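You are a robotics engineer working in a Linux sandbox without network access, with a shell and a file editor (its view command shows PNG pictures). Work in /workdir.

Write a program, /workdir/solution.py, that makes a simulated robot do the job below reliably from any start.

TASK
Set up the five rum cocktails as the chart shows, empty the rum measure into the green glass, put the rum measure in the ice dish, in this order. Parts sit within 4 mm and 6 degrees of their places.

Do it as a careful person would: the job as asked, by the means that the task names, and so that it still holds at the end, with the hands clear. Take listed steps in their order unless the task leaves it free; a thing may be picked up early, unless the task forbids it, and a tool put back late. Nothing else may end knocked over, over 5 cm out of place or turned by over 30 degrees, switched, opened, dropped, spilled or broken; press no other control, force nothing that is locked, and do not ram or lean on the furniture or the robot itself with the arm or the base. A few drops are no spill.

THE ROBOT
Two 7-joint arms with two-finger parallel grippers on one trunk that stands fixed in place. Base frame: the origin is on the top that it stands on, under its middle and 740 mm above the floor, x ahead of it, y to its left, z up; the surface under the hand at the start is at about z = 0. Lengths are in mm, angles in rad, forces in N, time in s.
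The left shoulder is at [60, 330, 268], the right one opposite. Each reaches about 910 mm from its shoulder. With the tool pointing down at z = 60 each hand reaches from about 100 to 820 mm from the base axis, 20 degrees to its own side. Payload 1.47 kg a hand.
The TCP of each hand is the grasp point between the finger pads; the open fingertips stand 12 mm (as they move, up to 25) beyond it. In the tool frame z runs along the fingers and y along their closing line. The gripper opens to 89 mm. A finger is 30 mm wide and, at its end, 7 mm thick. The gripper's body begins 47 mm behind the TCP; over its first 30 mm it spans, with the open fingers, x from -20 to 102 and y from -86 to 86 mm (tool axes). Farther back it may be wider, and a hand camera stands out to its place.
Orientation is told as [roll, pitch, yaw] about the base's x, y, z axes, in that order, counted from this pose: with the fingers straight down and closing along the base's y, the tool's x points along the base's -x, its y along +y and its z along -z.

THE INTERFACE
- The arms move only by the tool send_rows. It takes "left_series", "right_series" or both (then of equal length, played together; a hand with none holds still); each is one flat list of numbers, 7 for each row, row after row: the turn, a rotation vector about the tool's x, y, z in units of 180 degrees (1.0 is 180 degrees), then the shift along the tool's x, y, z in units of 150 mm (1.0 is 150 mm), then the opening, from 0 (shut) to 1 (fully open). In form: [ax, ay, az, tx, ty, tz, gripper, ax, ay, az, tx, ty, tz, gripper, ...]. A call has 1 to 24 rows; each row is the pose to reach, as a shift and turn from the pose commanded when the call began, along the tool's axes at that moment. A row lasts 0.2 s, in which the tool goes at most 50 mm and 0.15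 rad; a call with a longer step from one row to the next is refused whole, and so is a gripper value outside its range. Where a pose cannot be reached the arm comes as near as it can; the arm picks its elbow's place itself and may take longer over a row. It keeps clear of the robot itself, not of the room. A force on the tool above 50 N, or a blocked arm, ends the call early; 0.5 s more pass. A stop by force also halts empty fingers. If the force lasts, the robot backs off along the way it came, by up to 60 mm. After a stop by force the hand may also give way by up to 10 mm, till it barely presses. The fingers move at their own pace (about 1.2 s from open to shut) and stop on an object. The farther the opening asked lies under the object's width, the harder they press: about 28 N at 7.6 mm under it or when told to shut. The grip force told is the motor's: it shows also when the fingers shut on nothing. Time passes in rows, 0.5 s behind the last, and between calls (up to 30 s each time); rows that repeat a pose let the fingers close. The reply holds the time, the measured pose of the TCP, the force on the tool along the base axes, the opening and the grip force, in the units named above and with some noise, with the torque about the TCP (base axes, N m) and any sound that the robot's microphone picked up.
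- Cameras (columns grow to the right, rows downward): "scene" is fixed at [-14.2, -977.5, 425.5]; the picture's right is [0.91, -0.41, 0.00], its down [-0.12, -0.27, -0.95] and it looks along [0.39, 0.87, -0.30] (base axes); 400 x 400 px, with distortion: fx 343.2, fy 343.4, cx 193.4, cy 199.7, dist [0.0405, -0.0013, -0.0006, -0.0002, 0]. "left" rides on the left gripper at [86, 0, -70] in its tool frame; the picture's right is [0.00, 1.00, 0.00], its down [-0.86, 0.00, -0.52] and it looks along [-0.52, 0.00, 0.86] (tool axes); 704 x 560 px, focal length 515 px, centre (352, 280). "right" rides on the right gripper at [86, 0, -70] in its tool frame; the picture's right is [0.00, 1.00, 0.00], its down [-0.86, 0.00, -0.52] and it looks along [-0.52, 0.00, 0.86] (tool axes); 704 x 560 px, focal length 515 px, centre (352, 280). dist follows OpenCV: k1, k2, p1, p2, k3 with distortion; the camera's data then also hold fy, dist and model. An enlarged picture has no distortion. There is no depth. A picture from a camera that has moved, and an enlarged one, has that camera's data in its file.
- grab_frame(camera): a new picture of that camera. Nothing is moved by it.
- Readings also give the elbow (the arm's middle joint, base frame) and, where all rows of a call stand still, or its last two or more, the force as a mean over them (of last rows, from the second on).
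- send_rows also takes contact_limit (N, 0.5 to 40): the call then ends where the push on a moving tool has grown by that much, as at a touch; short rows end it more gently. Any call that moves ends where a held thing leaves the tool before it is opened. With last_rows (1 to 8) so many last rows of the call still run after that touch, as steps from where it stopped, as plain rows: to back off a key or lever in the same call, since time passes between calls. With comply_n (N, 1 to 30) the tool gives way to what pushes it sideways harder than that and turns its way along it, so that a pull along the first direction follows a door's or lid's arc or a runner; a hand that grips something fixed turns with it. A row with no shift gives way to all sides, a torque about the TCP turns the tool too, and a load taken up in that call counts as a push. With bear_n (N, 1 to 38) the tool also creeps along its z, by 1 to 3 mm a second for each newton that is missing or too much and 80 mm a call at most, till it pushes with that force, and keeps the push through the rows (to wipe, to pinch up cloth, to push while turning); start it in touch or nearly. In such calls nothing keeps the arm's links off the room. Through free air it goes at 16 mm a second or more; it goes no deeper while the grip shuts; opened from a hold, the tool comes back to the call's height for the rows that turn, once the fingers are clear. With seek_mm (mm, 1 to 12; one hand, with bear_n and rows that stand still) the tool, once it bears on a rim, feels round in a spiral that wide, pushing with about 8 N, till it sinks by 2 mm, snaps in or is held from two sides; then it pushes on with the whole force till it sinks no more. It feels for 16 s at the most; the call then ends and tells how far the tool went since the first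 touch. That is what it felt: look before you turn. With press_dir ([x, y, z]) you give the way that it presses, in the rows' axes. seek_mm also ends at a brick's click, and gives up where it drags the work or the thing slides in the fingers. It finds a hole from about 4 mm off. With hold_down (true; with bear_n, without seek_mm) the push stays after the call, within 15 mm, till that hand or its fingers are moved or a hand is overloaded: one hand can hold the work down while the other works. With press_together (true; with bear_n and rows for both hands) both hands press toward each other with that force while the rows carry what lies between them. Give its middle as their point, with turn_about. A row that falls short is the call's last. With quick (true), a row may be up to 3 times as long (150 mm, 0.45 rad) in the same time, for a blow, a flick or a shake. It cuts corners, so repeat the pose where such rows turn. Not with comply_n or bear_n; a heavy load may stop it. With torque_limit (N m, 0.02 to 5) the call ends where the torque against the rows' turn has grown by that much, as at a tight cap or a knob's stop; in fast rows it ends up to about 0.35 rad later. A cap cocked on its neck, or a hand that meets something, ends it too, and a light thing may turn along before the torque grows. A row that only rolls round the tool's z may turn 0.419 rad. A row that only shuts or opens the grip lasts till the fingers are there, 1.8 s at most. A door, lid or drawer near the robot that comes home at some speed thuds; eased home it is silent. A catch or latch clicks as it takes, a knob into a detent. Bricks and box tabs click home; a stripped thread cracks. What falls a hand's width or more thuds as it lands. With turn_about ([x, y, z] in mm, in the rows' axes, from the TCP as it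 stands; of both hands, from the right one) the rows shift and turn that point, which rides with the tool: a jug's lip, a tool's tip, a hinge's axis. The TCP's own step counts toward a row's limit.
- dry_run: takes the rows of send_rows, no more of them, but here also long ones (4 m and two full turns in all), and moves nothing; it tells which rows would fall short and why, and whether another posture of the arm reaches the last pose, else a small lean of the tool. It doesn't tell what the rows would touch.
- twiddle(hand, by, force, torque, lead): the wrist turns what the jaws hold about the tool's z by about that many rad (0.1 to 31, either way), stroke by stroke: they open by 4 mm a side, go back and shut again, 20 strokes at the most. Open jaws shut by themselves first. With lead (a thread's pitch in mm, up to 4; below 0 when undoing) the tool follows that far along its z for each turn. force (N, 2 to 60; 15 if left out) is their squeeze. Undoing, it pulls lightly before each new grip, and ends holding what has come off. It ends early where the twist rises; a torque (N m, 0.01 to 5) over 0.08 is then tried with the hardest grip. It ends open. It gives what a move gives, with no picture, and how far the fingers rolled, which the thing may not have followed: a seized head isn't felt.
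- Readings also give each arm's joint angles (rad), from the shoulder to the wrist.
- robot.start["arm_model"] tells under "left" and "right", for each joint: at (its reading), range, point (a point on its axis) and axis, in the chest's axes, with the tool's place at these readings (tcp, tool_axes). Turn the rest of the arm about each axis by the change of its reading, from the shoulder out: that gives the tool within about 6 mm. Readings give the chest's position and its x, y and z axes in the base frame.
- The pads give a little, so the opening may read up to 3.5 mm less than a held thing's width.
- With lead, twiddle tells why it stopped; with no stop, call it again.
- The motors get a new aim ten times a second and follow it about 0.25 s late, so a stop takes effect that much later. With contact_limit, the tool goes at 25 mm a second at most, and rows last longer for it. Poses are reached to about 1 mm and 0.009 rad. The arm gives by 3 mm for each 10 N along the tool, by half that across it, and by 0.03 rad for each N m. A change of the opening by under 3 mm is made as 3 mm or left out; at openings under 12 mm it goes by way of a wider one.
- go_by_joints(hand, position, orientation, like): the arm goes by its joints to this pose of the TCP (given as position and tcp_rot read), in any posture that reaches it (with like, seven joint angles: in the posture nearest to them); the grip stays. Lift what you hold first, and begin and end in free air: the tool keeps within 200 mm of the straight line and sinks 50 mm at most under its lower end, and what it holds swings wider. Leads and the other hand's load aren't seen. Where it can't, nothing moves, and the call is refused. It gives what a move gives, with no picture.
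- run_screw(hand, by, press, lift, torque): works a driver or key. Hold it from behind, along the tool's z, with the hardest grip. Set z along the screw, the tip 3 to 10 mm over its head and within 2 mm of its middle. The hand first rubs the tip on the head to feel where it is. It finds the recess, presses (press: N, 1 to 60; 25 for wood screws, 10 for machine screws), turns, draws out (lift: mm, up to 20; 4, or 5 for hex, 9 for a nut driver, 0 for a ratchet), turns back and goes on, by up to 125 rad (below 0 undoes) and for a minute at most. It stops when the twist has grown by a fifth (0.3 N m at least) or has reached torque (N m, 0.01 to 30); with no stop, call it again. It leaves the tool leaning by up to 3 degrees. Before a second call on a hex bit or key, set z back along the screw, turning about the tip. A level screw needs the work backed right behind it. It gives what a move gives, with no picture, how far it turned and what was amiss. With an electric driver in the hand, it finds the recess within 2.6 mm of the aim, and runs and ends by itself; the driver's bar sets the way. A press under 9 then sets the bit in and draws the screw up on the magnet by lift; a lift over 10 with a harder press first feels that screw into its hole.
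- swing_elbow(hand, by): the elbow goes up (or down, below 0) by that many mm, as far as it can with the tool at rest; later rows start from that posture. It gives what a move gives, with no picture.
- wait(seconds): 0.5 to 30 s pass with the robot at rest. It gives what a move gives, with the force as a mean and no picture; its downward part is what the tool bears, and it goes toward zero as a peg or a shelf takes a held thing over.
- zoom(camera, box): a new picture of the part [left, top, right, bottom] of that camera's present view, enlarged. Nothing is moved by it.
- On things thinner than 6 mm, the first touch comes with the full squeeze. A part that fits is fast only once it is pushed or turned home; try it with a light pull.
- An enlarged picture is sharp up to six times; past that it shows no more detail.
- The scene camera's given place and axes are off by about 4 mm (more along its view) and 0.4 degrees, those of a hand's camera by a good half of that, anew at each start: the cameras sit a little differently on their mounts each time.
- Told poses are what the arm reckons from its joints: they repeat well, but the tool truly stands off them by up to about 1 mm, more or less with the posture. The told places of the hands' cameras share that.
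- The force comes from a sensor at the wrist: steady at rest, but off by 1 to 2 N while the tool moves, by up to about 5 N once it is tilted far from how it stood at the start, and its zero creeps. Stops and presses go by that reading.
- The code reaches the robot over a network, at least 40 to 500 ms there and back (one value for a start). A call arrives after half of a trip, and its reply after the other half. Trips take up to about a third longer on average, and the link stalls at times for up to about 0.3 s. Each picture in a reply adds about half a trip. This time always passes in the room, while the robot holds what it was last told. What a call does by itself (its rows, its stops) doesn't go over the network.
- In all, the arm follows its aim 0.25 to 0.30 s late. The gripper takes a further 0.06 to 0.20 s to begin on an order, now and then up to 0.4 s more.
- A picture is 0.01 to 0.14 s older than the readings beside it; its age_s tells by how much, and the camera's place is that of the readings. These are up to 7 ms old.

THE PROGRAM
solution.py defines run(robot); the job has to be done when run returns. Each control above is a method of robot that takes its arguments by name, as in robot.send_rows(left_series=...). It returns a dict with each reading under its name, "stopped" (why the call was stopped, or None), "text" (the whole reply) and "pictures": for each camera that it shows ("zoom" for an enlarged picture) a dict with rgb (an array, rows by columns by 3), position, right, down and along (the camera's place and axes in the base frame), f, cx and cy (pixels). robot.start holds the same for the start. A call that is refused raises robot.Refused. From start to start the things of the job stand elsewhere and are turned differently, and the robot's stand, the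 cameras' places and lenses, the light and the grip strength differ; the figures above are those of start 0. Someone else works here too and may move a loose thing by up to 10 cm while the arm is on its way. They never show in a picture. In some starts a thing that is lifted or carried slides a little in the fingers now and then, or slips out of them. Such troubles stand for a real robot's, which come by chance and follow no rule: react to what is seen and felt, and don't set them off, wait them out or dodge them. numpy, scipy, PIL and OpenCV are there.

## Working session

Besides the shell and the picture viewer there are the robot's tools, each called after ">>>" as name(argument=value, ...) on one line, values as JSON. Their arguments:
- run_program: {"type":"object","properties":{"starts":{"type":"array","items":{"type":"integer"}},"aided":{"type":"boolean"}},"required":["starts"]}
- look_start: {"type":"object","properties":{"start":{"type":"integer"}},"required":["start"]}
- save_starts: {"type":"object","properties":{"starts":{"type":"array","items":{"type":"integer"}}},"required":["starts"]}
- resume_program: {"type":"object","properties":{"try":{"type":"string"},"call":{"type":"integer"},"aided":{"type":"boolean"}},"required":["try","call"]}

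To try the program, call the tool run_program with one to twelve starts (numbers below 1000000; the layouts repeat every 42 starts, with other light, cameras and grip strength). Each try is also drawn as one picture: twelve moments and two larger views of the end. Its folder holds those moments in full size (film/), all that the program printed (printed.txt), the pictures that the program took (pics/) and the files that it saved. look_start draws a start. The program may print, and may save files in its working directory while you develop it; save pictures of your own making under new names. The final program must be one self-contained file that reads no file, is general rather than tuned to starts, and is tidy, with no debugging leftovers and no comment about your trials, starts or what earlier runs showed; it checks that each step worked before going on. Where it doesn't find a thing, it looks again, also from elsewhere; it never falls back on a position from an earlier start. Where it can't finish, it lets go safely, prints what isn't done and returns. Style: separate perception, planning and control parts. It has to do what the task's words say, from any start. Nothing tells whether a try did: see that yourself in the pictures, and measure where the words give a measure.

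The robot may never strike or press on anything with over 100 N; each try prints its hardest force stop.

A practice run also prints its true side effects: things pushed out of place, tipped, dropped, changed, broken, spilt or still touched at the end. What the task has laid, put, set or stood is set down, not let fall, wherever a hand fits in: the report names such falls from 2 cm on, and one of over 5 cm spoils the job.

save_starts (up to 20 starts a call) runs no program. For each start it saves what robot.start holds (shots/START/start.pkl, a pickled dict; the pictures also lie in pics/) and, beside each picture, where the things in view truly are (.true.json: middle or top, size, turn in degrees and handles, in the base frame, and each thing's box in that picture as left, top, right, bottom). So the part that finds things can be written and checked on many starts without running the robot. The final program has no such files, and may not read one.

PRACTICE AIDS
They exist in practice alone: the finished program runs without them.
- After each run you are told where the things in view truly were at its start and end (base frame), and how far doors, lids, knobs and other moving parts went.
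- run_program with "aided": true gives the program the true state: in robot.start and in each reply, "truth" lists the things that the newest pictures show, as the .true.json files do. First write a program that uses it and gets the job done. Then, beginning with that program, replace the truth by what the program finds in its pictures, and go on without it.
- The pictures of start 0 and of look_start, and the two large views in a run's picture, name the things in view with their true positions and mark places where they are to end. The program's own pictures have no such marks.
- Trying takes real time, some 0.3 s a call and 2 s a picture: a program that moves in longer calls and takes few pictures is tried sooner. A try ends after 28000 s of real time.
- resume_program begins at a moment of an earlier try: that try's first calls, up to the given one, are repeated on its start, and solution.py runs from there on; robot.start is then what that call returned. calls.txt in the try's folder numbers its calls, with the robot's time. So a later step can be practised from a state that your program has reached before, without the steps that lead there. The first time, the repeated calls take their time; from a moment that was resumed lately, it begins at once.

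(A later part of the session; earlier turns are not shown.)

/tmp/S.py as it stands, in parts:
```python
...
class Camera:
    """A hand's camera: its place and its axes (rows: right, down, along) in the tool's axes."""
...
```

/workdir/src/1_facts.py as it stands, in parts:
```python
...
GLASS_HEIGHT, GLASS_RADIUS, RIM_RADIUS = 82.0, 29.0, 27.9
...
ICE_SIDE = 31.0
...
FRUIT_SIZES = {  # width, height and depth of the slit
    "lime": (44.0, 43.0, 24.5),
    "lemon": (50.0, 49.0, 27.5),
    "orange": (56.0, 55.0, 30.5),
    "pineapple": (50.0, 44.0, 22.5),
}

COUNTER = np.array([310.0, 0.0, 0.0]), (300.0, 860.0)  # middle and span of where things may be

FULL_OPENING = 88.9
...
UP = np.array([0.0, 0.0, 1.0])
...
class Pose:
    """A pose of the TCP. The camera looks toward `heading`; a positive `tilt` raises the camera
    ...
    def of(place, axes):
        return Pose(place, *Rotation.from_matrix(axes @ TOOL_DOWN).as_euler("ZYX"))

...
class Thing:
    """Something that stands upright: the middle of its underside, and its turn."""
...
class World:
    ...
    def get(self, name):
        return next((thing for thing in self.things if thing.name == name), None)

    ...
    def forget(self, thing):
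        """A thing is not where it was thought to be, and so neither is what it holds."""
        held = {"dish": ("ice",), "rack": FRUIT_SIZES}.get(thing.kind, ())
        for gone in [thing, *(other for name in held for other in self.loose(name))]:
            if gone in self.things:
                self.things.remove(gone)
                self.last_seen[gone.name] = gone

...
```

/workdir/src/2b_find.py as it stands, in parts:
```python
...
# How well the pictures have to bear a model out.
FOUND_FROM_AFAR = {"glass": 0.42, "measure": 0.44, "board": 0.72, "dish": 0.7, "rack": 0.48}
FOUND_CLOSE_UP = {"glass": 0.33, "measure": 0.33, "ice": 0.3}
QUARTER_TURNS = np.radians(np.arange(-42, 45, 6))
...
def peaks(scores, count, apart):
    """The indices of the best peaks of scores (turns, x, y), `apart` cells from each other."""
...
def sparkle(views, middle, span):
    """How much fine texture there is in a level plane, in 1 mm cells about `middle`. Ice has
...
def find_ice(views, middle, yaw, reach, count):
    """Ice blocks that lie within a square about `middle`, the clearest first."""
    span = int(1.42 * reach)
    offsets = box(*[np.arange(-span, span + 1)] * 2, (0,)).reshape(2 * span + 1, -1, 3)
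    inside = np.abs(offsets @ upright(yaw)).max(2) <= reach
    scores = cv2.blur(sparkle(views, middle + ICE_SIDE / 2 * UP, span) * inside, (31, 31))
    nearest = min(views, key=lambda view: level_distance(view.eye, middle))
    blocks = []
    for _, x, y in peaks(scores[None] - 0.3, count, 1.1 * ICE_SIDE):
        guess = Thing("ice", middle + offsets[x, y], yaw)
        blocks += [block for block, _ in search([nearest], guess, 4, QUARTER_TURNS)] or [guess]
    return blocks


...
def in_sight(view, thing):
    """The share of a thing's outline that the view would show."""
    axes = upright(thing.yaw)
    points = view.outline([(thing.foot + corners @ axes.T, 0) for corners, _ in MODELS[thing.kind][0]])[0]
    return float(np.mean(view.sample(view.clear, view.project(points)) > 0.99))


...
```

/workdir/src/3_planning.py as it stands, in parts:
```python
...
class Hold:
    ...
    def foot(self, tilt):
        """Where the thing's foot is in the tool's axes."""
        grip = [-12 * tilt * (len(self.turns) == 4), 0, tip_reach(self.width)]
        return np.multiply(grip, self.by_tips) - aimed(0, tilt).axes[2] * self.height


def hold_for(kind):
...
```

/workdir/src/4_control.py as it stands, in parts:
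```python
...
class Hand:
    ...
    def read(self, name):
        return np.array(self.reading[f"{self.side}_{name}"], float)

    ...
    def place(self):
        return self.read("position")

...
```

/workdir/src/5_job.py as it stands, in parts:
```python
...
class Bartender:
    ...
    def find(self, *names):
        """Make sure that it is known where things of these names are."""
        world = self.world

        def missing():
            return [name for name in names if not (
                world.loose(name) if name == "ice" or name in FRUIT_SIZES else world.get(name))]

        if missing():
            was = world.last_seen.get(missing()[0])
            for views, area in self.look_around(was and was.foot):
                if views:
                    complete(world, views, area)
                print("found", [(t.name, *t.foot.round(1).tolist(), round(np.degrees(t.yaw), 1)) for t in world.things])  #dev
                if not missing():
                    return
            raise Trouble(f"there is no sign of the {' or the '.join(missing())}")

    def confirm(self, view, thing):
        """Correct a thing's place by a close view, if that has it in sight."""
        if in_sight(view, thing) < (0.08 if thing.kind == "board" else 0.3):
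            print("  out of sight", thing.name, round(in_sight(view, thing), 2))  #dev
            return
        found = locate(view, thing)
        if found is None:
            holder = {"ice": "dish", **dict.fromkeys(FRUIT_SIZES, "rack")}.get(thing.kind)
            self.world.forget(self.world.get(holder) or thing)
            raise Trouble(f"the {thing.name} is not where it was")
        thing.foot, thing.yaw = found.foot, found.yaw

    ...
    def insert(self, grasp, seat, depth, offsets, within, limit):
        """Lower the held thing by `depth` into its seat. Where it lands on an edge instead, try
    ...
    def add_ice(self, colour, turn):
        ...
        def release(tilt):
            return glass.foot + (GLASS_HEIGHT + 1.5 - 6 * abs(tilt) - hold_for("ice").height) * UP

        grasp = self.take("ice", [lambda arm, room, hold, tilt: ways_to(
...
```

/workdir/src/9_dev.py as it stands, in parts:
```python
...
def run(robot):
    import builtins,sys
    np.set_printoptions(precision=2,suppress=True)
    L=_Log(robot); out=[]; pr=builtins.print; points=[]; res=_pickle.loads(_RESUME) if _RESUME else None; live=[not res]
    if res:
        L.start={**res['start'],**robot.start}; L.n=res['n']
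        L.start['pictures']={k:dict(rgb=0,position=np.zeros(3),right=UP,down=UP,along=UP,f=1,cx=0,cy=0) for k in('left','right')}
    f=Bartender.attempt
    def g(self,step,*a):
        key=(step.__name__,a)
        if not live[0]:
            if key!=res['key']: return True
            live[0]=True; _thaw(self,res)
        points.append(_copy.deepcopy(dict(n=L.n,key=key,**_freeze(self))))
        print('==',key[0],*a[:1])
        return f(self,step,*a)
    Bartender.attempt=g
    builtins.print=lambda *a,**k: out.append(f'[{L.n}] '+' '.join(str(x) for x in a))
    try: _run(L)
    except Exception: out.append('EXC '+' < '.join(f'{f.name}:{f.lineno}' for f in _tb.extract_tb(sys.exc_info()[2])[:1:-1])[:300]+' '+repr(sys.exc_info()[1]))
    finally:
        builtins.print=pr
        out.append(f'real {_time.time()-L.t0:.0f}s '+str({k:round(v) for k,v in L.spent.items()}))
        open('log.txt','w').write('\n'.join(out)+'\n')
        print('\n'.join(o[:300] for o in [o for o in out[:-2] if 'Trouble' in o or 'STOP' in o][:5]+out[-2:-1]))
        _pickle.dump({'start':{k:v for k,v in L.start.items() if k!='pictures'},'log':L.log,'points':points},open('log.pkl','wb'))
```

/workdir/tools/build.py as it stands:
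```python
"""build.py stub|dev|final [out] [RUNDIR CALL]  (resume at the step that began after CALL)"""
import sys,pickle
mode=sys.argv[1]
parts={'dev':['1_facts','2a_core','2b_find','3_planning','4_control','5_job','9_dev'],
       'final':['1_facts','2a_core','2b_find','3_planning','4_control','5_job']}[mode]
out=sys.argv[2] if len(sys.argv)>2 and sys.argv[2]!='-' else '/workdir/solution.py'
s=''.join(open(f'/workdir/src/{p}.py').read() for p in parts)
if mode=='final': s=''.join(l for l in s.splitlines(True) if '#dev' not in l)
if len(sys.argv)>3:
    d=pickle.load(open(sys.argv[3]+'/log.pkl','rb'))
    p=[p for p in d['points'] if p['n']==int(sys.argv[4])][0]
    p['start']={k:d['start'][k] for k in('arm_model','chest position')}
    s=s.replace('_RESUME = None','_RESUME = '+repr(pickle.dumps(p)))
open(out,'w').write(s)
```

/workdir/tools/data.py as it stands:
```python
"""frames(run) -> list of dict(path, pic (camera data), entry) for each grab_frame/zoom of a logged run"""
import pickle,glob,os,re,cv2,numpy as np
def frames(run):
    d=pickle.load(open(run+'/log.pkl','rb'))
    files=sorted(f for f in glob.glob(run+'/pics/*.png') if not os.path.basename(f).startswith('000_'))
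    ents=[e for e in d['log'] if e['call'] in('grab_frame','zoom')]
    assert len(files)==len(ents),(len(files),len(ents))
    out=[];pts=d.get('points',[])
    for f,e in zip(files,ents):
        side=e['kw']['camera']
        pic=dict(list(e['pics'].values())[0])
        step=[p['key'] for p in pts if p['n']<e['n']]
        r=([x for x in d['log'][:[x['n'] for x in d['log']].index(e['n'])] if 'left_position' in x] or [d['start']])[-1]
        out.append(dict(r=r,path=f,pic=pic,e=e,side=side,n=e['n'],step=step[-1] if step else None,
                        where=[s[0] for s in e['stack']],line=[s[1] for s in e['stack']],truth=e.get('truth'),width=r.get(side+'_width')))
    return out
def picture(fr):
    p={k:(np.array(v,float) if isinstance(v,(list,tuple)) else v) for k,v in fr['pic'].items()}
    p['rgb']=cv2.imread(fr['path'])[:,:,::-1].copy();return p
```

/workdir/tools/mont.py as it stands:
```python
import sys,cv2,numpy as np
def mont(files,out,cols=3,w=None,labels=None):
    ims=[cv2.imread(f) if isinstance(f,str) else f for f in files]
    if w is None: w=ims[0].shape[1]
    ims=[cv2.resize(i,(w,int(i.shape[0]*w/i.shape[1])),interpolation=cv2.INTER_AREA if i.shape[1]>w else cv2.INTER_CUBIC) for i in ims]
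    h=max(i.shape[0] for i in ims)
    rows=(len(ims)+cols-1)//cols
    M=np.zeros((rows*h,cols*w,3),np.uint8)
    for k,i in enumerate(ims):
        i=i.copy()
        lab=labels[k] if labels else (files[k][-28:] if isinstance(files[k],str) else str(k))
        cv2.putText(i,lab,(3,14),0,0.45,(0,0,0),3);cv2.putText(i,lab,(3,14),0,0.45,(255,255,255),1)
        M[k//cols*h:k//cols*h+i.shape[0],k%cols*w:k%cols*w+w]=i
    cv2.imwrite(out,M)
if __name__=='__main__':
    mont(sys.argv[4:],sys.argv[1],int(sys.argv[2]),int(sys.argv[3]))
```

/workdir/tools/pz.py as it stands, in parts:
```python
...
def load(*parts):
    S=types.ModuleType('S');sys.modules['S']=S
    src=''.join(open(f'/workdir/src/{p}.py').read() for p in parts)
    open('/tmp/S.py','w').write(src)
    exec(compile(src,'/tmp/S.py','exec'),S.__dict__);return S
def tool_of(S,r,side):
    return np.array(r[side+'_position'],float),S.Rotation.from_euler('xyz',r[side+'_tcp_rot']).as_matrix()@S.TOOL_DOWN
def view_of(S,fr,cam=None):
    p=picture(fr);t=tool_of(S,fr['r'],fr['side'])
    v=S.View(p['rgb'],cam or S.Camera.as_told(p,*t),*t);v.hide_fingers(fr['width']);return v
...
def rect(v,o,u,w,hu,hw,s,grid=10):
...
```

>>> run_program(starts=[6,9], aided=true)

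```text
start 6: the program ran to its end; ended at 880 s after 642 calls; force stops 0; side effects: none; picture: runs/025_start6/film.png
truly, at the start (base frame, mm): tasting board middle [255.0, 321.0, 11.0], turned -95.0 degrees; green glass middle [395.0, 164.0, 41.0], turned 12.0 degrees; ice block middle [138.0, 725.0, 20.0], turned -140.0 degrees; lime wheel middle [249.0, -38.0, 27.0], turned -83.0 degrees; blue glass middle [404.0, 541.0, 41.0], turned 132.0 degrees; ice block middle [99.0, 679.0, 20.0], turned -133.0 degrees; orange glass middle [386.0, 298.0, 41.0], turned -13.0 degrees; ice block middle [183.0, 686.0, 20.0], turned -126.0 degrees; orange wheel middle [317.0, -30.0, 33.0], turned -83.0 degrees; yellow glass middle [417.0, 11.0, 41.0], turned -2.0 degrees; red glass middle [440.0, 416.0, 41.0], turned -132.0 degrees; lemon wheel middle [283.0, -34.0, 30.0], turned -83.0 degrees; rum measure middle [491.0, 558.0, 28.0], turned 71.0 degrees; dish top [141.0, 683.0, 4.0], turned -131.0 degrees; garnish rack middle [249.0, -38.0, 9.0], turned -83.0 degrees
truly, at the end (base frame, mm): tasting board middle [255.0, 321.0, 11.0], turned -95.0 degrees; green glass middle [284.0, 504.0, 54.0], turned 87.0 degrees; lime wheel middle [249.0, -38.0, 27.0], turned -83.0 degrees; blue glass middle [274.0, 412.0, 54.0], turned 132.0 degrees; ice block middle [284.0, 504.0, 43.0], turned 175.0 degrees; orange glass middle [267.0, 320.0, 54.0], turned 2.0 degrees; ice block middle [183.0, 686.0, 20.0], turned -126.0 degrees; orange wheel middle [317.0, -30.0, 33.0], turned -83.0 degrees; yellow glass middle [260.0, 228.0, 54.0], turned 27.0 degrees; pineapple wedge middle [216.0, -43.0, 27.0], turned -83.0 degrees; red glass middle [254.0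, 138.0, 54.0], turned 165.0 degrees; lemon wheel middle [283.0, -34.0, 30.0], turned -83.0 degrees; rum measure middle [491.0, 558.0, 28.0], turned 71.0 degrees; dish top [141.0, 683.0, 4.0], turned -131.0 degrees; ice dish middle [141.0, 683.0, 7.0], turned -131.0 degrees; brass sieve middle [215.0, -968.0, 12.0], turned -90.0 degrees
[311] Trouble: there is no sign of the ice.
[377] Trouble: there is no sign of the ice.
[443] Trouble: there is no sign of the ice.
[509] Trouble: there is no sign of the ice.
[575] Trouble: there is no sign of the ice.
[642] Not done: put ice into the orange glass; put the lime on the green glass; put the lime on the blue glass; put the orange on the orange glass; put the pineapple on the yellow glass; put the lemon on the red glass; pour the rum and put the measure into the dish

start 9: the program ran to its end; ended at 712 s after 481 calls; force stops 0; side effects: none; picture: runs/025_start9/film.png
truly, at the start (base frame, mm): tasting board middle [261.0, 171.0, 11.0], turned -80.0 degrees; green glass middle [437.0, -28.0, 41.0], turned 177.0 degrees; ice block middle [151.0, 543.0, 20.0], turned -35.0 degrees; lime wheel middle [279.0, -249.0, 27.0], turned -74.0 degrees; blue glass middle [404.0, 122.0, 41.0], turned 89.0 degrees; ice block middle [205.0, 516.0, 20.0], turned -28.0 degrees; lime wheel middle [213.0, -267.0, 27.0], turned -74.0 degrees; orange glass middle [490.0, 120.0, 41.0], turned 91.0 degrees; ice block middle [177.0, 597.0, 20.0], turned -21.0 degrees; orange wheel middle [344.0, -231.0, 33.0], turned -74.0 degrees; yellow glass middle [466.0, -181.0, 41.0], turned -40.0 degrees; pineapple wedge middle [246.0, -258.0, 27.0], turned -74.0 degrees; red glass middle [448.0, 228.0, 41.0], turned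 79.0 degrees; lemon wheel middle [311.0, -240.0, 30.0], turned -74.0 degrees; rum measure middle [421.0, 388.0, 28.0], turned -2.0 degrees; dish top [191.0, 556.0, 4.0], turned -26.0 degrees
truly, at the end (base frame, mm): tasting board middle [261.0, 171.0, 11.0], turned -80.0 degrees; green glass middle [242.0, 354.0, 54.0], turned -90.0 degrees; lime wheel middle [260.0, 332.0, 92.0], turned -50.0 degrees; blue glass middle [258.0, 262.0, 54.0], turned 117.0 degrees; ice block middle [276.0, 172.0, 43.0], turned -121.0 degrees; lime wheel middle [276.0, 241.0, 92.0], turned -50.0 degrees; orange glass middle [274.0, 173.0, 54.0], turned 15.0 degrees; ice block middle [259.0, 260.0, 43.0], turned -144.0 degrees; orange wheel middle [293.0, 152.0, 92.0], turned -50.0 degrees; yellow glass middle [289.0, 84.0, 54.0], turned -115.0 degrees; pineapple wedge middle [307.0, 63.0, 93.0], turned -50.0 degrees; red glass middle [306.0, -9.0, 54.0], turned 79.0 degrees; lemon wheel middle [324.0, -30.0, 92.0], turned -50.0 degrees; rum measure middle [188.0, 560.0, 32.0], turned 43.0 degrees; dish top [191.0, 556.0, 4.0], turned -26.0 degrees; ice dish middle [191.0, 556.0, 7.0], turned -26.0 degrees
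[481] All done.
```

```bash
cd /workdir && cut -c1-900 runs/025_start9/log.txt; grep -n "cand\|colours\|found" runs/025_start6/log.txt | head -24 | cut -c1-700
```

```text
[0] == place_glass green
[31] cand board [260.41 171.14] 0.79 True
[31] cand board [243.93 261.63] 0.63 False
[31] cand board [276.79  80.61] 0.62 False
[31] cand board [261.86 162.97] 0.52 False
[31] cand dish [191.36 557.53] 0.73 True
[31] cand dish [198.57 552.12] 0.55 False
[31] cand dish [183.11 560.36] 0.49 False
[31] cand dish [188.96 551.86] 0.45 False
[31] cand rack [ 278.56 -248.91] 0.66 True
[31] cand rack [ 262.77 -253.34] 0.44 False
[31] cand rack [ 288.4  -246.17] 0.37 False
[31] cand rack [ 254.83 -255.54] 0.37 False
[31] cand glass [403.32 122.19] 0.8 True
[31] cand glass [ 465.63 -180.55] 0.8 True
[31] cand glass [436.63 -28.33] 0.77 True
[31] cand glass [447.18 228.91] 0.76 True
[31] cand glass [489.46 120.08] 0.75 True
[31] colours ['green', 'blue', 'orange', 'yellow', 'red'] [[0.0, 0.43, 0.05, 0.0, 0.14], [0.14, 0.01, 0.07, 0.71, 0.01], [0.4, 0.01, 0.05, 0.2, 0.0], [0.01, 0.02, 0.15, 0.0, 0.5], [0.02, 0.01, 0.49, 0.01, 0.11]]
[31] cand measure [420.46 388.43] 0.59 True
[31] found [('board', 260.4, 171.1, 0.0, np.float64(280.4)), ('dish', 191.4, 557.5, 0.0, np.float64(64.3)), ('rack', 278.6, -248.9, 0.0, np.float64(105.7)), ('blue glass', 403.3, 122.2, 0.0, np.float64(0.0)), ('yellow glass', 465.6, -180.5, 0.0, np.float64(0.0)), ('green glass', 436.6, -28.3, 0.0, np.float64(0.0)), ('red glass', 447.2, 228.9, 0.0, np.float64(0.0)), ('orange glass', 489.5, 120.1, 0.0, np.float64(0.0)), ('measure', 420.5, 388.4, 0.0, np.float64(0.0)), ('ice', 148.4, 538.6, 4.0, np.float64(58.3)), ('ice', 177.3, 596.5, 4.0, np.float64(70.3)), ('ice', 202.4, 510.7, 4.0, np.float64(58.3)), ('orange', 344.0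, -230.6, 5.0, np.float64(105.7)), ('lemon', 311.3, -239.7, 5.0, np.float64(105.7)), ('lime', 278.6, -248.9, 5.0, np.float64(105.7)), ('pineapple', 245.8, -258.1, 5.0, np.float64(105.7)), ('lime', 213.1, -267.3, 5.0, np.float64(105.7))]
[34] plan right 0.3 2.21
[38]   loc green glass [0.86 0.26 0.17] 0.0 s0.83 m0.83 v1.00
[40]   loc green glass [-0.1  -0.31  1.02] 0.0 s0.82 m0.82 v1.00
[52]   loc board [ 0.05 -0.81  0.62] -0.0 s0.77 m0.77 v0.32
[54]   loc board [0.46 0.12 0.16] 0.0 s0.78 m0.78 v0.26
[59]   insert [0. 0. 0.] True [-0.23  0.55 -0.1 ] [-1.   0.4  0.6]
[62]   loc green glass [-0.43  0.19  1.07] 0.0 s0.70 m0.70 v1.00
[62] == place_glass blue
[65] plan right 0.0 2.59
[69]   loc blue glass [ 0.59 -0.07  0.73] 0.0 s0.75 m0.75 v1.00
[71]   loc blue glass [ 0.12 -0.01  0.48] 0.0 s0.77 m0.77 v1.00
[83]   loc board [-0.22  1.11  0.58] 0.0 s0.77 m0.77 v0.26
[85]   loc board [ 0.05 -1.57  0.36] -0.0 s0.72 m0.72 v0.09
[88]   insert [0. 0. 0.] True [-0.16  0.3  -0.1 ] [-0.5  0.2  0.3]
[91]   loc blue glass [0.11 0.24 1.07] 0.0 s0.75 m0.75 v1.00
[91] == place_glass orange
[94] plan right 0.0 2.52
[98]   loc orange glass [ 0.55 -0.44  0.43] 0.0 s0.79 m0.79 v1.00
[100]   loc orange glass [-0.11  0.33  0.36] 0.0 s0.70 m0.70 v1.00
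[112]   loc board [0.37 0.96 0.42] 0.1 s0.70 m0.70 v0.29
[114]   loc board [-0.11  0.12  0.37] -0.0 s0.60 m0.60 v0.12
[119]   insert [0. 0. 0.] True [-0.09  0.82  0.2 ] [-0.1 -0.5 -0.5]
[122]   loc orange glass [0.65 1.24 0.25] 0.0 s0.79 m0.79 v1.00
[122] == place_glass yellow
[125] plan right 0.0 2.5
[129]   loc yellow glass [-0.35  0.01  0.39] 0.0 s0.79 m0.79 v1.00
[131]   loc yellow glass [0.69 0.22 0.56] 0.0 s0.73 m0.73 v1.00
[142]   loc board [0.21 0.35 0.5 ] 0.0 s0.75 m0.75 v0.20
[144]   loc board [-0.31 -0.09  0.79] 0.0 s0.66 m0.66 v0.08
[147]   insert [0. 0. 0.] True [-0.17  0.36  0.49] [-0.3  0.1 -1.7]
[150]   loc yellow glass [-0.11  0.72  0.67] 0.0 s0.80 m0.80 v1.00
[150] == place_glass red
[153] plan right 0.0 2.59
[157]   loc red glass [ 0.82 -0.37  0.52] 0.0 s0.81 m0.81 v1.00
[159]   loc red glass [-0.1   0.01  0.57] 0.0 s0.81 m0.81 v1.00
[170]   loc board [ 0.32 -0.35  0.85] -0.1 s0.80 m0.80 v0.11
[172]   out of sight board 0.05
[176]   insert [0. 0. 0.] True [ 0.16 -0.22 -0.2 ] [-0.6  0.   0.1]
[179]   loc red glass [ 0.47 -0.32  0.7 ] 0.0 s0.84 m0.84 v1.00
[179] == add_ice green
[186] plan left -0.25 1.98
[190]   loc ice [2.48 2.35 0.16] -1.9 s0.48 m0.59 v1.00
[192]   loc ice [ 0.49  1.16 -0.27] 0.4 s0.52 m0.49 v1.00
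[203]   loc green glass [ 0.74 -0.76  0.88] 0.0 s0.79 m0.79 v1.00
[205]   loc green glass [0.02 0.44 0.74] 0.0 s0.66 m0.66 v0.72
[214] == add_ice blue
[217] plan left -0.25 2.08
[221]   loc ice [ 0.2  -0.52  0.25] -0.6 s0.52 m0.60 v1.00
[223]   loc ice [-0.76 -0.26 -0.77] -0.3 s0.50 m0.50 v1.00
[234]   loc blue glass [ 0.18 -0.77  0.52] 0.0 s0.64 m0.64 v0.95
[236]   loc blue glass [ 0.16 -0.16  0.63] 0.0 s0.60 m0.60 v0.72
[245] == add_ice orange
[248] plan left -0.25 2.15
[252]   loc ice [3.21 4.59 0.12] 7.3 s0.48 m0.59 v1.00
[254]   loc ice [-0.33  0.73 -0.22] -2.3 s0.59 m0.53 v1.00
[264]   loc orange glass [-0.42 -0.45  0.8 ] 0.0 s0.69 m0.69 v0.89
[266]   loc orange glass [ 0.37 -0.44  0.78] 0.0 s0.61 m0.61 v0.72
[275] == garnish green
[278] plan left -0.25 2.03
[282]   loc lime [-0.67 -0.47  0.08] 0.0 s0.65 m0.65 v1.00
[284]   loc lime [ 0.53  0.44 -0.01] 0.0 s0.70 m0.70 v1.00
[285]   kinds lime {'lime': 0.7, 'lemon': 0.5, 'orange': 0.39, 'pineapple': 0.56}
[295]   loc green glass [ 2.28 -0.37  0.68] 0.0 s0.72 m0.72 v0.89
[297]   loc green glass [ 0.07 -0.07  0.55] 0.0 s0.69 m0.69 v0.61
[301]   insert [ 0. -0.  0.] True [-0.36 -0.07 -0.2 ] [ 0.2 -0.1  0.2]
[305]   loc lime [-0.85  1.09  0.02] 0.0 s0.85 m0.85 v1.00
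[305] == garnish blue
[308] plan left 0.0 1.8
[312]   loc lime [-1.14 -0.61 -0.02] 0.0 s0.51 m0.51 v1.00
[314]   loc lime [ 1.06 -0.02  0.2 ] 0.0 s0.58 m0.58 v1.00
[315]   kinds lime {'lime': 0.58, 'lemon': 0.49, 'orange': 0.46, 'pineapple': 0.58}
[325]   loc blue glass [ 1.65 -0.29  0.62] 0.0 s0.80 m0.80 v0.69
[327]   loc blue glass [0.26 0.05 0.77] 0.0 s0.66 m0.66 v0.58
[330]   insert [ 0. -0.  0.] True [-0.2   0.09 -0.1 ] [-0.1  0.2  0.4]
[334]   loc lime [-0.75  1.18 -0.41] 0.0 s0.81 m0.81 v1.00
[334] == garnish orange
[337] plan left 0.0 2.45
[341]   loc orange [-0.47 -0.28  0.14] 0.0 s0.72 m0.72 v1.00
[343]   loc orange [ 0.43 -0.    0.14] 0.0 s0.73 m0.73 v1.00
[344]   kinds orange {'lime': 0.42, 'lemon': 0.52, 'orange': 0.73, 'pineapple': 0.36}
[354]   loc orange glass [ 0.7  -0.65  0.43] 0.0 s0.78 m0.78 v0.61
[356]   loc orange glass [ 0.36 -0.05  0.32] 0.0 s0.67 m0.67 v0.60
[360]   insert [ 0. -0.  0.] True [ 0.91  0.08 -0.2 ] [ 0.  -0.1 -0.1]
[364]   loc orange [ 0.25  0.8  -0.01] 0.0 s0.67 m0.67 v1.00
[364] == garnish yellow
[367] plan left 0.0 2.6
[371]   loc pineapple [-0.6  -0.71 -0.01] 0.0 s0.53 m0.53 v1.00
[373]   loc pineapple [0.39 0.37 0.17] 0.0 s0.75 m0.75 v1.00
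[374]   kinds pineapple {'lime': 0.56, 'lemon': 0.51, 'orange': 0.44, 'pineapple': 0.75}
[384]   loc yellow glass [-0.21 -0.66  0.62] 0.0 s0.75 m0.75 v0.71
[386]   loc yellow glass [ 0.04 -0.2   0.78] 0.0 s0.60 m0.60 v0.58
[389]   insert [ 0. -0.  0.] True [-0.27 -0.2  22.  ] [-0.2  0.   0.1]
[392]   insert [-0.65  0.76 -0.  ] False [-0.57  1.   -1.2 ] [-0.1  0.1 -0.1]
[396]   loc pineapple [-1.04  1.2  -0.26] 0.0 s0.67 m0.67 v1.00
[396] == garnish red
[399] plan left 0.0 2.59
[403]   loc lemon [-0.54 -0.32  0.04] 0.0 s0.70 m0.70 v1.00
[405]   loc lemon [ 0.7  -0.17 -0.02] 0.0 s0.71 m0.71 v1.00
[406]   kinds lemon {'lime': 0.55, 'lemon': 0.71, 'orange': 0.57, 'pineapple': 0.56}
[417]   loc red glass [ 0.11 -1.09  0.78] 0.0 s0.80 m0.80 v0.71
[419]   loc red glass [-0.38 -0.3   0.79] 0.0 s0.76 m0.76 v0.58
[423]   insert [ 0. -0.  0.] True [-0.05  0.12 -0.2 ] [-0.3  0.1  1.1]
[427]   loc lemon [-0.78  0.84  0.43] 0.0 s0.70 m0.70 v1.00
[427] == add_rum
[431] plan left 0.95 1.85
[436]   loc measure [ 1.98 -1.46  0.63] 0.0 s0.81 m0.81 v1.00
[438]   loc measure [-0.45  0.11  0.94] 0.0 s0.81 m0.81 v0.94
[448] DRY (row 5: joint 4 at its end (1 is at the shoulder); short by 1.0 mm and
[449] DRY (row 5: joint 4 at its end (1 is at the shoulder); short by 1.0 mm and
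[450] DRY (row 4: joint 4 at its end (1 is at the shoulder); short by 4.0 mm and
[451] DRY (row 5: joint 4 at its end (1 is at the shoulder); short by 3.0 mm and
[452] DRY (row 5: joint 4 at its end (1 is at the shoulder); short by 1.0 mm and
[457]   loc green glass [-0.3   0.81  0.5 ] 0.0 s0.67 m0.67 v0.81
[469]   out of sight dish 0.02
[471]   loc dish [ 1.54 -1.12 -1.6 ] -0.1 s0.88 m0.88 v0.45
[474]   insert [0. 0. 0.] False [-0.08  0.54 -2.4 ] [ 0.4 -0.6  0. ]
[477]   loc measure [-4.09  3.47 -0.44] 0.0 s0.53 m0.53 v1.00
[477] == <lambda>
[481] All done.
real 739s {'dry_run': 26, 'send_rows': 555, 'go_by_joints': 24, 'grab_frame': 95, 'wait': 7}
2:[30] cand board [256.06 320.42] 0.78 True
3:[30] cand board [263.35 412.07] 0.64 False
4:[30] cand board [248.66 228.87] 0.6 False
5:[30] cand board [270.68 503.72] 0.5 False
6:[30] cand dish [142.39 681.75] 0.77 True
7:[30] cand dish [148.26 674.73] 0.57 False
8:[30] cand dish [ 134.91 -678.26] 0.43 True
9:[30] cand dish [152.24 683.46] 0.43 False
10:[30] cand rack [249.72 -38.52] 0.84 True
11:[30] cand rack [271.13 -35.95] 0.64 False
12:[30] cand rack [232.69 -40.6 ] 0.6 False
13:[30] cand rack [224.88 -41.55] 0.46 False
14:[30] cand glass [386.64 296.94] 0.9 True
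15:[30] cand glass [395.28 163.37] 0.89 True
16:[30] cand glass [403.91 539.93] 0.89 True
17:[30] cand glass [440.63 415.66] 0.85 True
18:[30] cand glass [416.96  10.1 ] 0.83 True
19:[30] colours ['green', 'blue', 'orange', 'yellow', 'red'] [[0.04, 0.02, 0.92, 0.03, 0.1], [0.43, 0.01, 0.05, 0.18, 0.01], [0.0, 0.13, 0.05, 0.0, 0.2], [0.01, 0.02, 0.22, 0.0, 0.33], [0.17, 0.01, 0.09, 0.51, 0.0]]
20:[30] cand measure [490.89 557.37] 0.64 True
21:[30] cand measure [105.39 674.5 ] 0.37 False
22:[30] cand measure [399.68 535.39] 0.33 False
23:[30] cand measure [154.42 734.84] 0.32 False
24:[30] found [('board', 256.1, 320.4, 0.0, np.float64(265.4)), ('dish', 142.4, 681.7, 0.0, np.float64(49.5)), ('rack', 249.7, -38.5, 0.0, np.float64(96.9)), ('orange glass', 386.6, 296.9, 0.0, np.float64(0.0)), ('green glass', 395.3, 163.4, 0.0, np.float64(0.0)), ('blue glass', 403.9, 539.9, 0.0, np.float64(0.0)), ('red glass', 440.6, 415.7, 0.0, np.float64(0.0)), ('yellow glass', 417.0, 10.1, 0.0, np.float64(0.0)), ('measure', 490.9, 557.4, 0.0, np.float64(0.0)), ('ice', 99.3, 678.9, 4.0, np.float64(49.5)), ('ice', 138.4, 723.8, 4.0, np.float64(43.5)), ('orange', 317.2, -30.4, 5.0, np.float64(96.9)), ('lemon', 283.5, -34.4, 5.0, np.float64(96.9)), ('lime', 249.7, -38.5, 5.0, np.float64(96.
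77:[275] found [('board', 258.2, 321.1, 0.0, np.float64(-94.7)), ('dish', 142.4, 681.7, 0.0, np.float64(49.5)), ('rack', 249.7, -38.5, 0.0, np.float64(96.9)), ('orange glass', 267.6, 320.6, 13.0, np.float64(0.0)), ('green glass', 284.2, 504.1, 13.0, np.float64(0.0)), ('blue glass', 275.2, 412.5, 13.0, np.float64(0.0)), ('red glass', 254.7, 137.3, 13.0, np.float64(0.0)), ('yellow glass', 259.8, 228.4, 13.0, np.float64(0.0)), ('measure', 490.9, 557.4, 0.0, np.float64(0.0)), ('ice', 284.2, 504.1, 27.5, np.float64(47.9)), ('ice', 275.2, 412.5, 27.5, np.float64(40.2)), ('orange', 317.2, -30.4, 5.0, np.float64(96.9)), ('lemon', 283.5, -34.4, 5.0, np.float64(96.9)), ('lime', 249.7, -38.5, 5.0, np.f
```

```bash
cd /workdir && cat > tools/inhand.py <<'EOF'
"""inhand.py RUN [thr]: true pose of held things in the tool frame at each picture; prints changes"""
import sys;sys.path.insert(0,'/workdir/tools')
from pz import *
S=load('1_facts')
def held(f):
    tcp,T=tool_of(S,f['r'],f['side'])
    if f['r'][f['side']+'_finger_force']<1 or not f['truth']: return None
    c=[(np.linalg.norm(np.array(t['centre'])-tcp),t) for t in f['truth'] if 'centre' in t and t['size'][0]<70]
    if not c: return None
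    d,t=min(c,key=lambda x:x[0])
    if d>60: return None
    return t,T.T@(np.array(t['centre'])-tcp),S.Pose.of(tcp,T)
if __name__=='__main__':
  for run in sys.argv[2:]:
    thr=float(sys.argv[1]);first={}
    for f in frames(run):
        h=held(f)
        if not h: continue
        t,c,p=h;key=(f['step'],t['name'])
        c0=first.setdefault(key,c)
        if np.abs(c-c0).max()>=thr or (thr>0 and t['tilt']>3 and f['step'][0]!='add_rum'): print(run[5:],f['n'],f['where'][-2:],t['name'],c,'d',c-c0,'tilt',t['tilt'],f"hand {p.tilt:.2f} z{p.place[2]:.0f} w{f['width']}")
EOF
python3 tools/inhand.py 0 runs/025_start9 | tail -9; python3 tools/inhand.py 1.6 runs/025_start9 runs/025_start6; grep -n "== add_ice orange" -A12 runs/025_start6/log.txt | cut -c1-150; ls runs/025_start6/pics | sed -n '1,14p;75,100p' | tr '\n' ' '
```

```text
025_start9 419 ['look', 'look'] lemon wheel [-0.09  0.09 35.3 ] d [-0.38  0.31  0.6 ] tilt 1 hand -0.00 z163 w6.8
025_start9 424 ['garnish', 'look'] lemon wheel [-0.48 -0.23 35.  ] d [-0.77 -0.01  0.3 ] tilt 1 hand -0.00 z127 w6.8
025_start9 444 ['take', 'look'] rum measure [-9.67  0.    7.29] d [0. 0. 0.] tilt 0 hand 0.95 z40 w41.6
025_start9 447 ['take', 'look'] rum measure [-6.48  1.14  6.93] d [ 3.19  1.14 -0.36] tilt 3 hand 0.95 z191 w40.8
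025_start9 457 ['look', 'look'] rum measure [-7.62  1.52  6.66] d [ 2.05  1.52 -0.62] tilt 22 hand 0.57 z202 w40.8
025_start9 459 ['add_rum', 'look'] rum measure [-6.65  1.58  6.34] d [ 3.01  1.58 -0.95] tilt 22 hand 0.57 z142 w40.8
025_start9 464 ['add_rum', 'look'] rum measure [-5.7   1.3   8.36] d [3.97 1.3  1.07] tilt 19 hand 0.58 z142 w40.8
025_start9 469 ['look', 'look'] rum measure [-3.35  0.5   7.4 ] d [6.32 0.5  0.11] tilt 9 hand 0.96 z192 w40.8
025_start9 471 ['look', 'look'] rum measure [-2.49  1.04  7.36] d [7.18 1.04 0.08] tilt 8 hand 0.95 z70 w40.8
025_start9 231 ['take', 'look'] ice block [ 6.45 -0.44 35.71] d [0.02 0.15 2.88] tilt 1 hand -0.25 z191 w30.8
025_start9 234 ['look', 'look'] ice block [ 6.73  0.32 35.54] d [0.3  0.91 2.72] tilt 1 hand -0.25 z190 w30.8
025_start9 236 ['look', 'look'] ice block [ 6.48 -0.44 35.4 ] d [0.06 0.15 2.57] tilt 1 hand -0.25 z155 w30.8
025_start9 447 ['take', 'look'] rum measure [-6.48  1.14  6.93] d [ 3.19  1.14 -0.36] tilt 3 hand 0.95 z191 w40.8
025_start9 457 ['look', 'look'] rum measure [-7.62  1.52  6.66] d [ 2.05  1.52 -0.62] tilt 22 hand 0.57 z202 w40.8
025_start9 459 ['add_rum', 'look'] rum measure [-6.65  1.58  6.34] d [ 3.01  1.58 -0.95] tilt 22 hand 0.57 z142 w40.8
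025_start9 464 ['add_rum', 'look'] rum measure [-5.7   1.3   8.36] d [3.97 1.3  1.07] tilt 19 hand 0.58 z142 w40.8
025_start9 469 ['look', 'look'] rum measure [-3.35  0.5   7.4 ] d [6.32 0.5  0.11] tilt 9 hand 0.96 z192 w40.8
025_start9 471 ['look', 'look'] rum measure [-2.49  1.04  7.36] d [7.18 1.04 0.08] tilt 8 hand 0.95 z70 w40.8
025_start6 204 ['look', 'look'] ice block [-0.95 -0.32 35.4 ] d [-0.34 -0.75  3.  ] tilt 0 hand -0.00 z190 w30.8
025_start6 206 ['look', 'look'] ice block [ 0.05 -0.44 35.8 ] d [ 0.66 -0.87  3.4 ] tilt 0 hand -0.00 z154 w30.8
76:[246] == add_ice orange
77-[275] found [('board', 258.2, 321.1, 0.0, np.float64(-94.7)), ('dish', 142.4, 681.7, 0.0, np.float64(49.5)), ('rack', 249.7, -38.5, 0.0, np.float64
78-[311] found [('board', 258.2, 321.1, 0.0, np.float64(-94.7)), ('dish', 142.4, 681.7, 0.0, np.float64(49.5)), ('rack', 249.7, -38.5, 0.0, np.float64
79-[311] Trouble: there is no sign of the ice.
80-[341] found [('board', 258.2, 321.1, 0.0, np.float64(-94.7)), ('dish', 142.4, 681.7, 0.0, np.float64(49.5)), ('rack', 249.7, -38.5, 0.0, np.float64
81-[377] found [('board', 258.2, 321.1, 0.0, np.float64(-94.7)), ('dish', 142.4, 681.7, 0.0, np.float64(49.5)), ('rack', 249.7, -38.5, 0.0, np.float64
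82-[377] Trouble: there is no sign of the ice.
83-[407] found [('board', 258.2, 321.1, 0.0, np.float64(-94.7)), ('dish', 142.4, 681.7, 0.0, np.float64(49.5)), ('rack', 249.7, -38.5, 0.0, np.float64
84-[443] found [('board', 258.2, 321.1, 0.0, np.float64(-94.7)), ('dish', 142.4, 681.7, 0.0, np.float64(49.5)), ('rack', 249.7, -38.5, 0.0, np.float64
85-[443] Trouble: there is no sign of the ice.
86-[473] found [('board', 258.2, 321.1, 0.0, np.float64(-94.7)), ('dish', 142.4, 681.7, 0.0, np.float64(49.5)), ('rack', 249.7, -38.5, 0.0, np.float64
87-[509] found [('board', 258.2, 321.1, 0.0, np.float64(-94.7)), ('dish', 142.4, 681.7, 0.0, np.float64(49.5)), ('rack', 249.7, -38.5, 0.0, np.float64
88-[509] Trouble: there is no sign of the ice.
000_left.json 000_left.png 000_right.json 000_right.png 000_scene.json 000_scene.png 006_left.json 006_left.png 010_left.json 010_left.png 014_left.json 014_left.png 019_left.json 019_left.png 169_right.json 169_right.png 176_right.json 176_right.png 188_left.json 188_left.png 190_left.json 190_left.png 196_left.json 196_left.png 199_left.json 199_left.png 202_left.json 202_left.png 204_left.json 204_left.png 212_left.json 212_left.png 220_left.json 220_left.png 222_left.json 222_left.png 227_left.json 227_left.png 230_left.json 230_left.png 
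```

```bash
cd /workdir && python3 tools/inhand.py 1.6 runs/024_start* | cut -c1-150; cat > /tmp/t10.py <<'EOF'
import sys;sys.path.insert(0,'/workdir/tools')
from pz import *
S=load('1_facts','2a_core','2b_find')
F=frames('/workdir/runs/025_start6')
import pickle
pts=pickle.load(open('/workdir/runs/025_start6/log.pkl','rb'))['points']
cams={s:S.Camera(**h['cam']) for s,h in zip(('left','right'),pts[-1]['hands'])}
ims=[]
for f in F:
    if f['side']=='left' and (10<f['n']<20 or 255<f['n']<312 or f['n'] in(188,220)):
        v=view_of(S,f,cams['left'])
        if S.in_sight(v,S.Thing('dish',np.array([142,682,0.]),0.86))>0.2:
            im=rect(v,[142,682,20],[0,-1,0],[1,0,0],100,100,1.5,0)
            sp=S.sparkle([v],np.array([142,682,20.]),100)
            sp=cv2.resize((sp[::-1,::-1]*255).astype(np.uint8),im.shape[1::-1])
            ims.append(np.vstack([im,np.dstack([sp]*3)]));print(f['n'],v.eye)
cv2.imwrite('/tmp/o.png',np.hstack(ims[:6]))
EOF
python3 /tmp/t10.py
```

```text
024_start17 235 ['add_ice', 'look'] ice block [-0.06 -0.26 36.2 ] d [-0.22  0.14  3.1 ] tilt 0 hand 0.00 z190 w30.8
024_start17 237 ['add_ice', 'look'] ice block [ 0.83 -0.29 36.1 ] d [0.68 0.1  3.  ] tilt 0 hand 0.00 z152 w30.8
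024_start5 449 ['add_rum', 'look'] rum measure [-9.6   0.7   6.74] d [ 0.17  2.05 -0.42] tilt 22 hand 0.61 z206 w42.0
024_start5 451 ['add_rum', 'look'] rum measure [-9.18  0.69  7.16] d [ 0.58  2.03 -0.  ] tilt 22 hand 0.61 z146 w42.0
024_start5 456 ['add_rum', 'look'] rum measure [-9.13  0.39  7.58] d [0.63 1.74 0.42] tilt 105 hand -0.76 z149 w42.0
024_start5 459 ['add_rum', 'look'] rum measure [-9.54  0.28  6.94] d [ 0.23  1.62 -0.22] tilt 22 hand 0.60 z146 w42.0
024_start8 499 ['add_rum', 'look'] rum measure [-8.55  0.94  7.81] d [ 0.6   1.63 -0.03] tilt 105 hand -0.75 z149 w42.0
11 [338.24 470.17 514.59]
15 [287.94 660.37 514.58]
256 [340.12 468.47 514.95]
260 [289.22 660.28 515.1 ]
286 [216.75 419.18 434.08]
293 [258.57 700.07 431.72]
```

View /tmp/o.png

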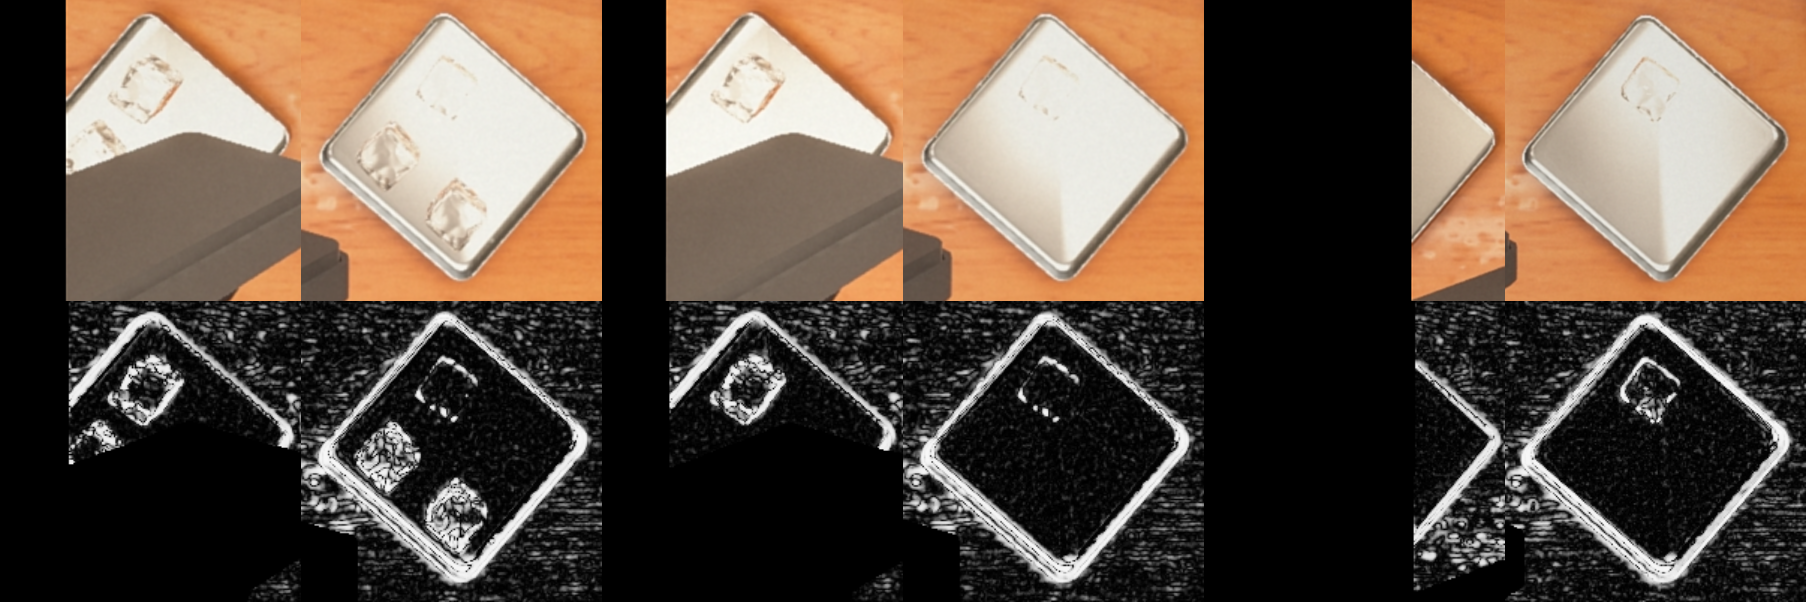

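```bash
cd /workdir && python3 - <<'EOF'
p='/workdir/src/2b_find.py';s=open(p).read()
s=s.replace('''    scores = cv2.blur(sparkle(views, middle + ICE_SIDE / 2 * UP, span) * inside, (31, 31))
''','''    scores = sparkle(views, middle + ICE_SIDE / 2 * UP, span)
    scores = cv2.blur((scores - np.median(scores[inside])) * inside, (31, 31))
    print("  ice peaks", [round(float(scores[x, y]), 2) for _, x, y in peaks(scores[None] + 1, 4, 34)])  #dev
''').replace("peaks(scores[None] - 0.3, count","peaks(scores[None] - 0.09, count")
s=s.replace('"measure": 0.33, "ice": 0.3}','"measure": 0.33, "ice": 0.15}')
s=s.replace('"board": 0.72, "dish": 0.7,','"board": 0.68, "dish": 0.6,')
open(p,'w').write(s)
p='/workdir/src/5_job.py';s=open(p).read()
s=s.replace('''            was = world.last_seen.get(missing()[0])
''','''            name = missing()[0]
            was = world.last_seen.get(name) or world.get(HOLDERS.get(name))
''').replace('''name == "ice" or name in FRUIT_SIZES''','name in HOLDERS')
s=s.replace('''            holder = {"ice": "dish", **dict.fromkeys(FRUIT_SIZES, "rack")}.get(thing.kind)
            self.world.forget(self.world.get(holder) or thing)''','''            self.world.forget(self.world.get(HOLDERS.get(thing.kind)) or thing)''')
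s=s.replace('''            return glass.foot + (GLASS_HEIGHT + 1.5 - 6 * abs(tilt) - hold_for("ice").height) * UP
''','''            """The place of the ice when the fingers' lowest corner is just over the rim."""
            corner = (15 - 12 * abs(tilt)) * np.sin(abs(tilt))
            return glass.foot + (GLASS_HEIGHT + 1.5 + corner - hold_for("ice").height) * UP
''')
s=s.replace('''[(t.name, *t.foot.round(1).tolist(), round(np.degrees(t.yaw), 1)) for t in world.things]''','''"; ".join(f"{t.name} {t.foot[0]:.0f} {t.foot[1]:.0f} {np.degrees(t.yaw):.0f}" for t in world.things if not t.served)''')
open(p,'w').write(s)
p='/workdir/src/1_facts.py';s=open(p).read()
s=s.replace('''
COUNTER =''','''HOLDERS = {"ice": "dish", **dict.fromkeys(FRUIT_SIZES, "rack")}

COUNTER =''')
s=s.replace('''        held = {"dish": ("ice",), "rack": FRUIT_SIZES}.get(thing.kind, ())
''','''        held = [name for name, holder in HOLDERS.items() if holder == thing.kind]
''')
open(p,'w').write(s)
p='/workdir/src/9_dev.py';s=open(p).read()
s=s.replace("[:5]+out[-2:-1]","[:3]+out[-2:-1]").replace("o[:300] for o in","o[:200] for o in")
open(p,'w').write(s)
EOF
python3 tools/build.py dev
```

```text
(no output)
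```

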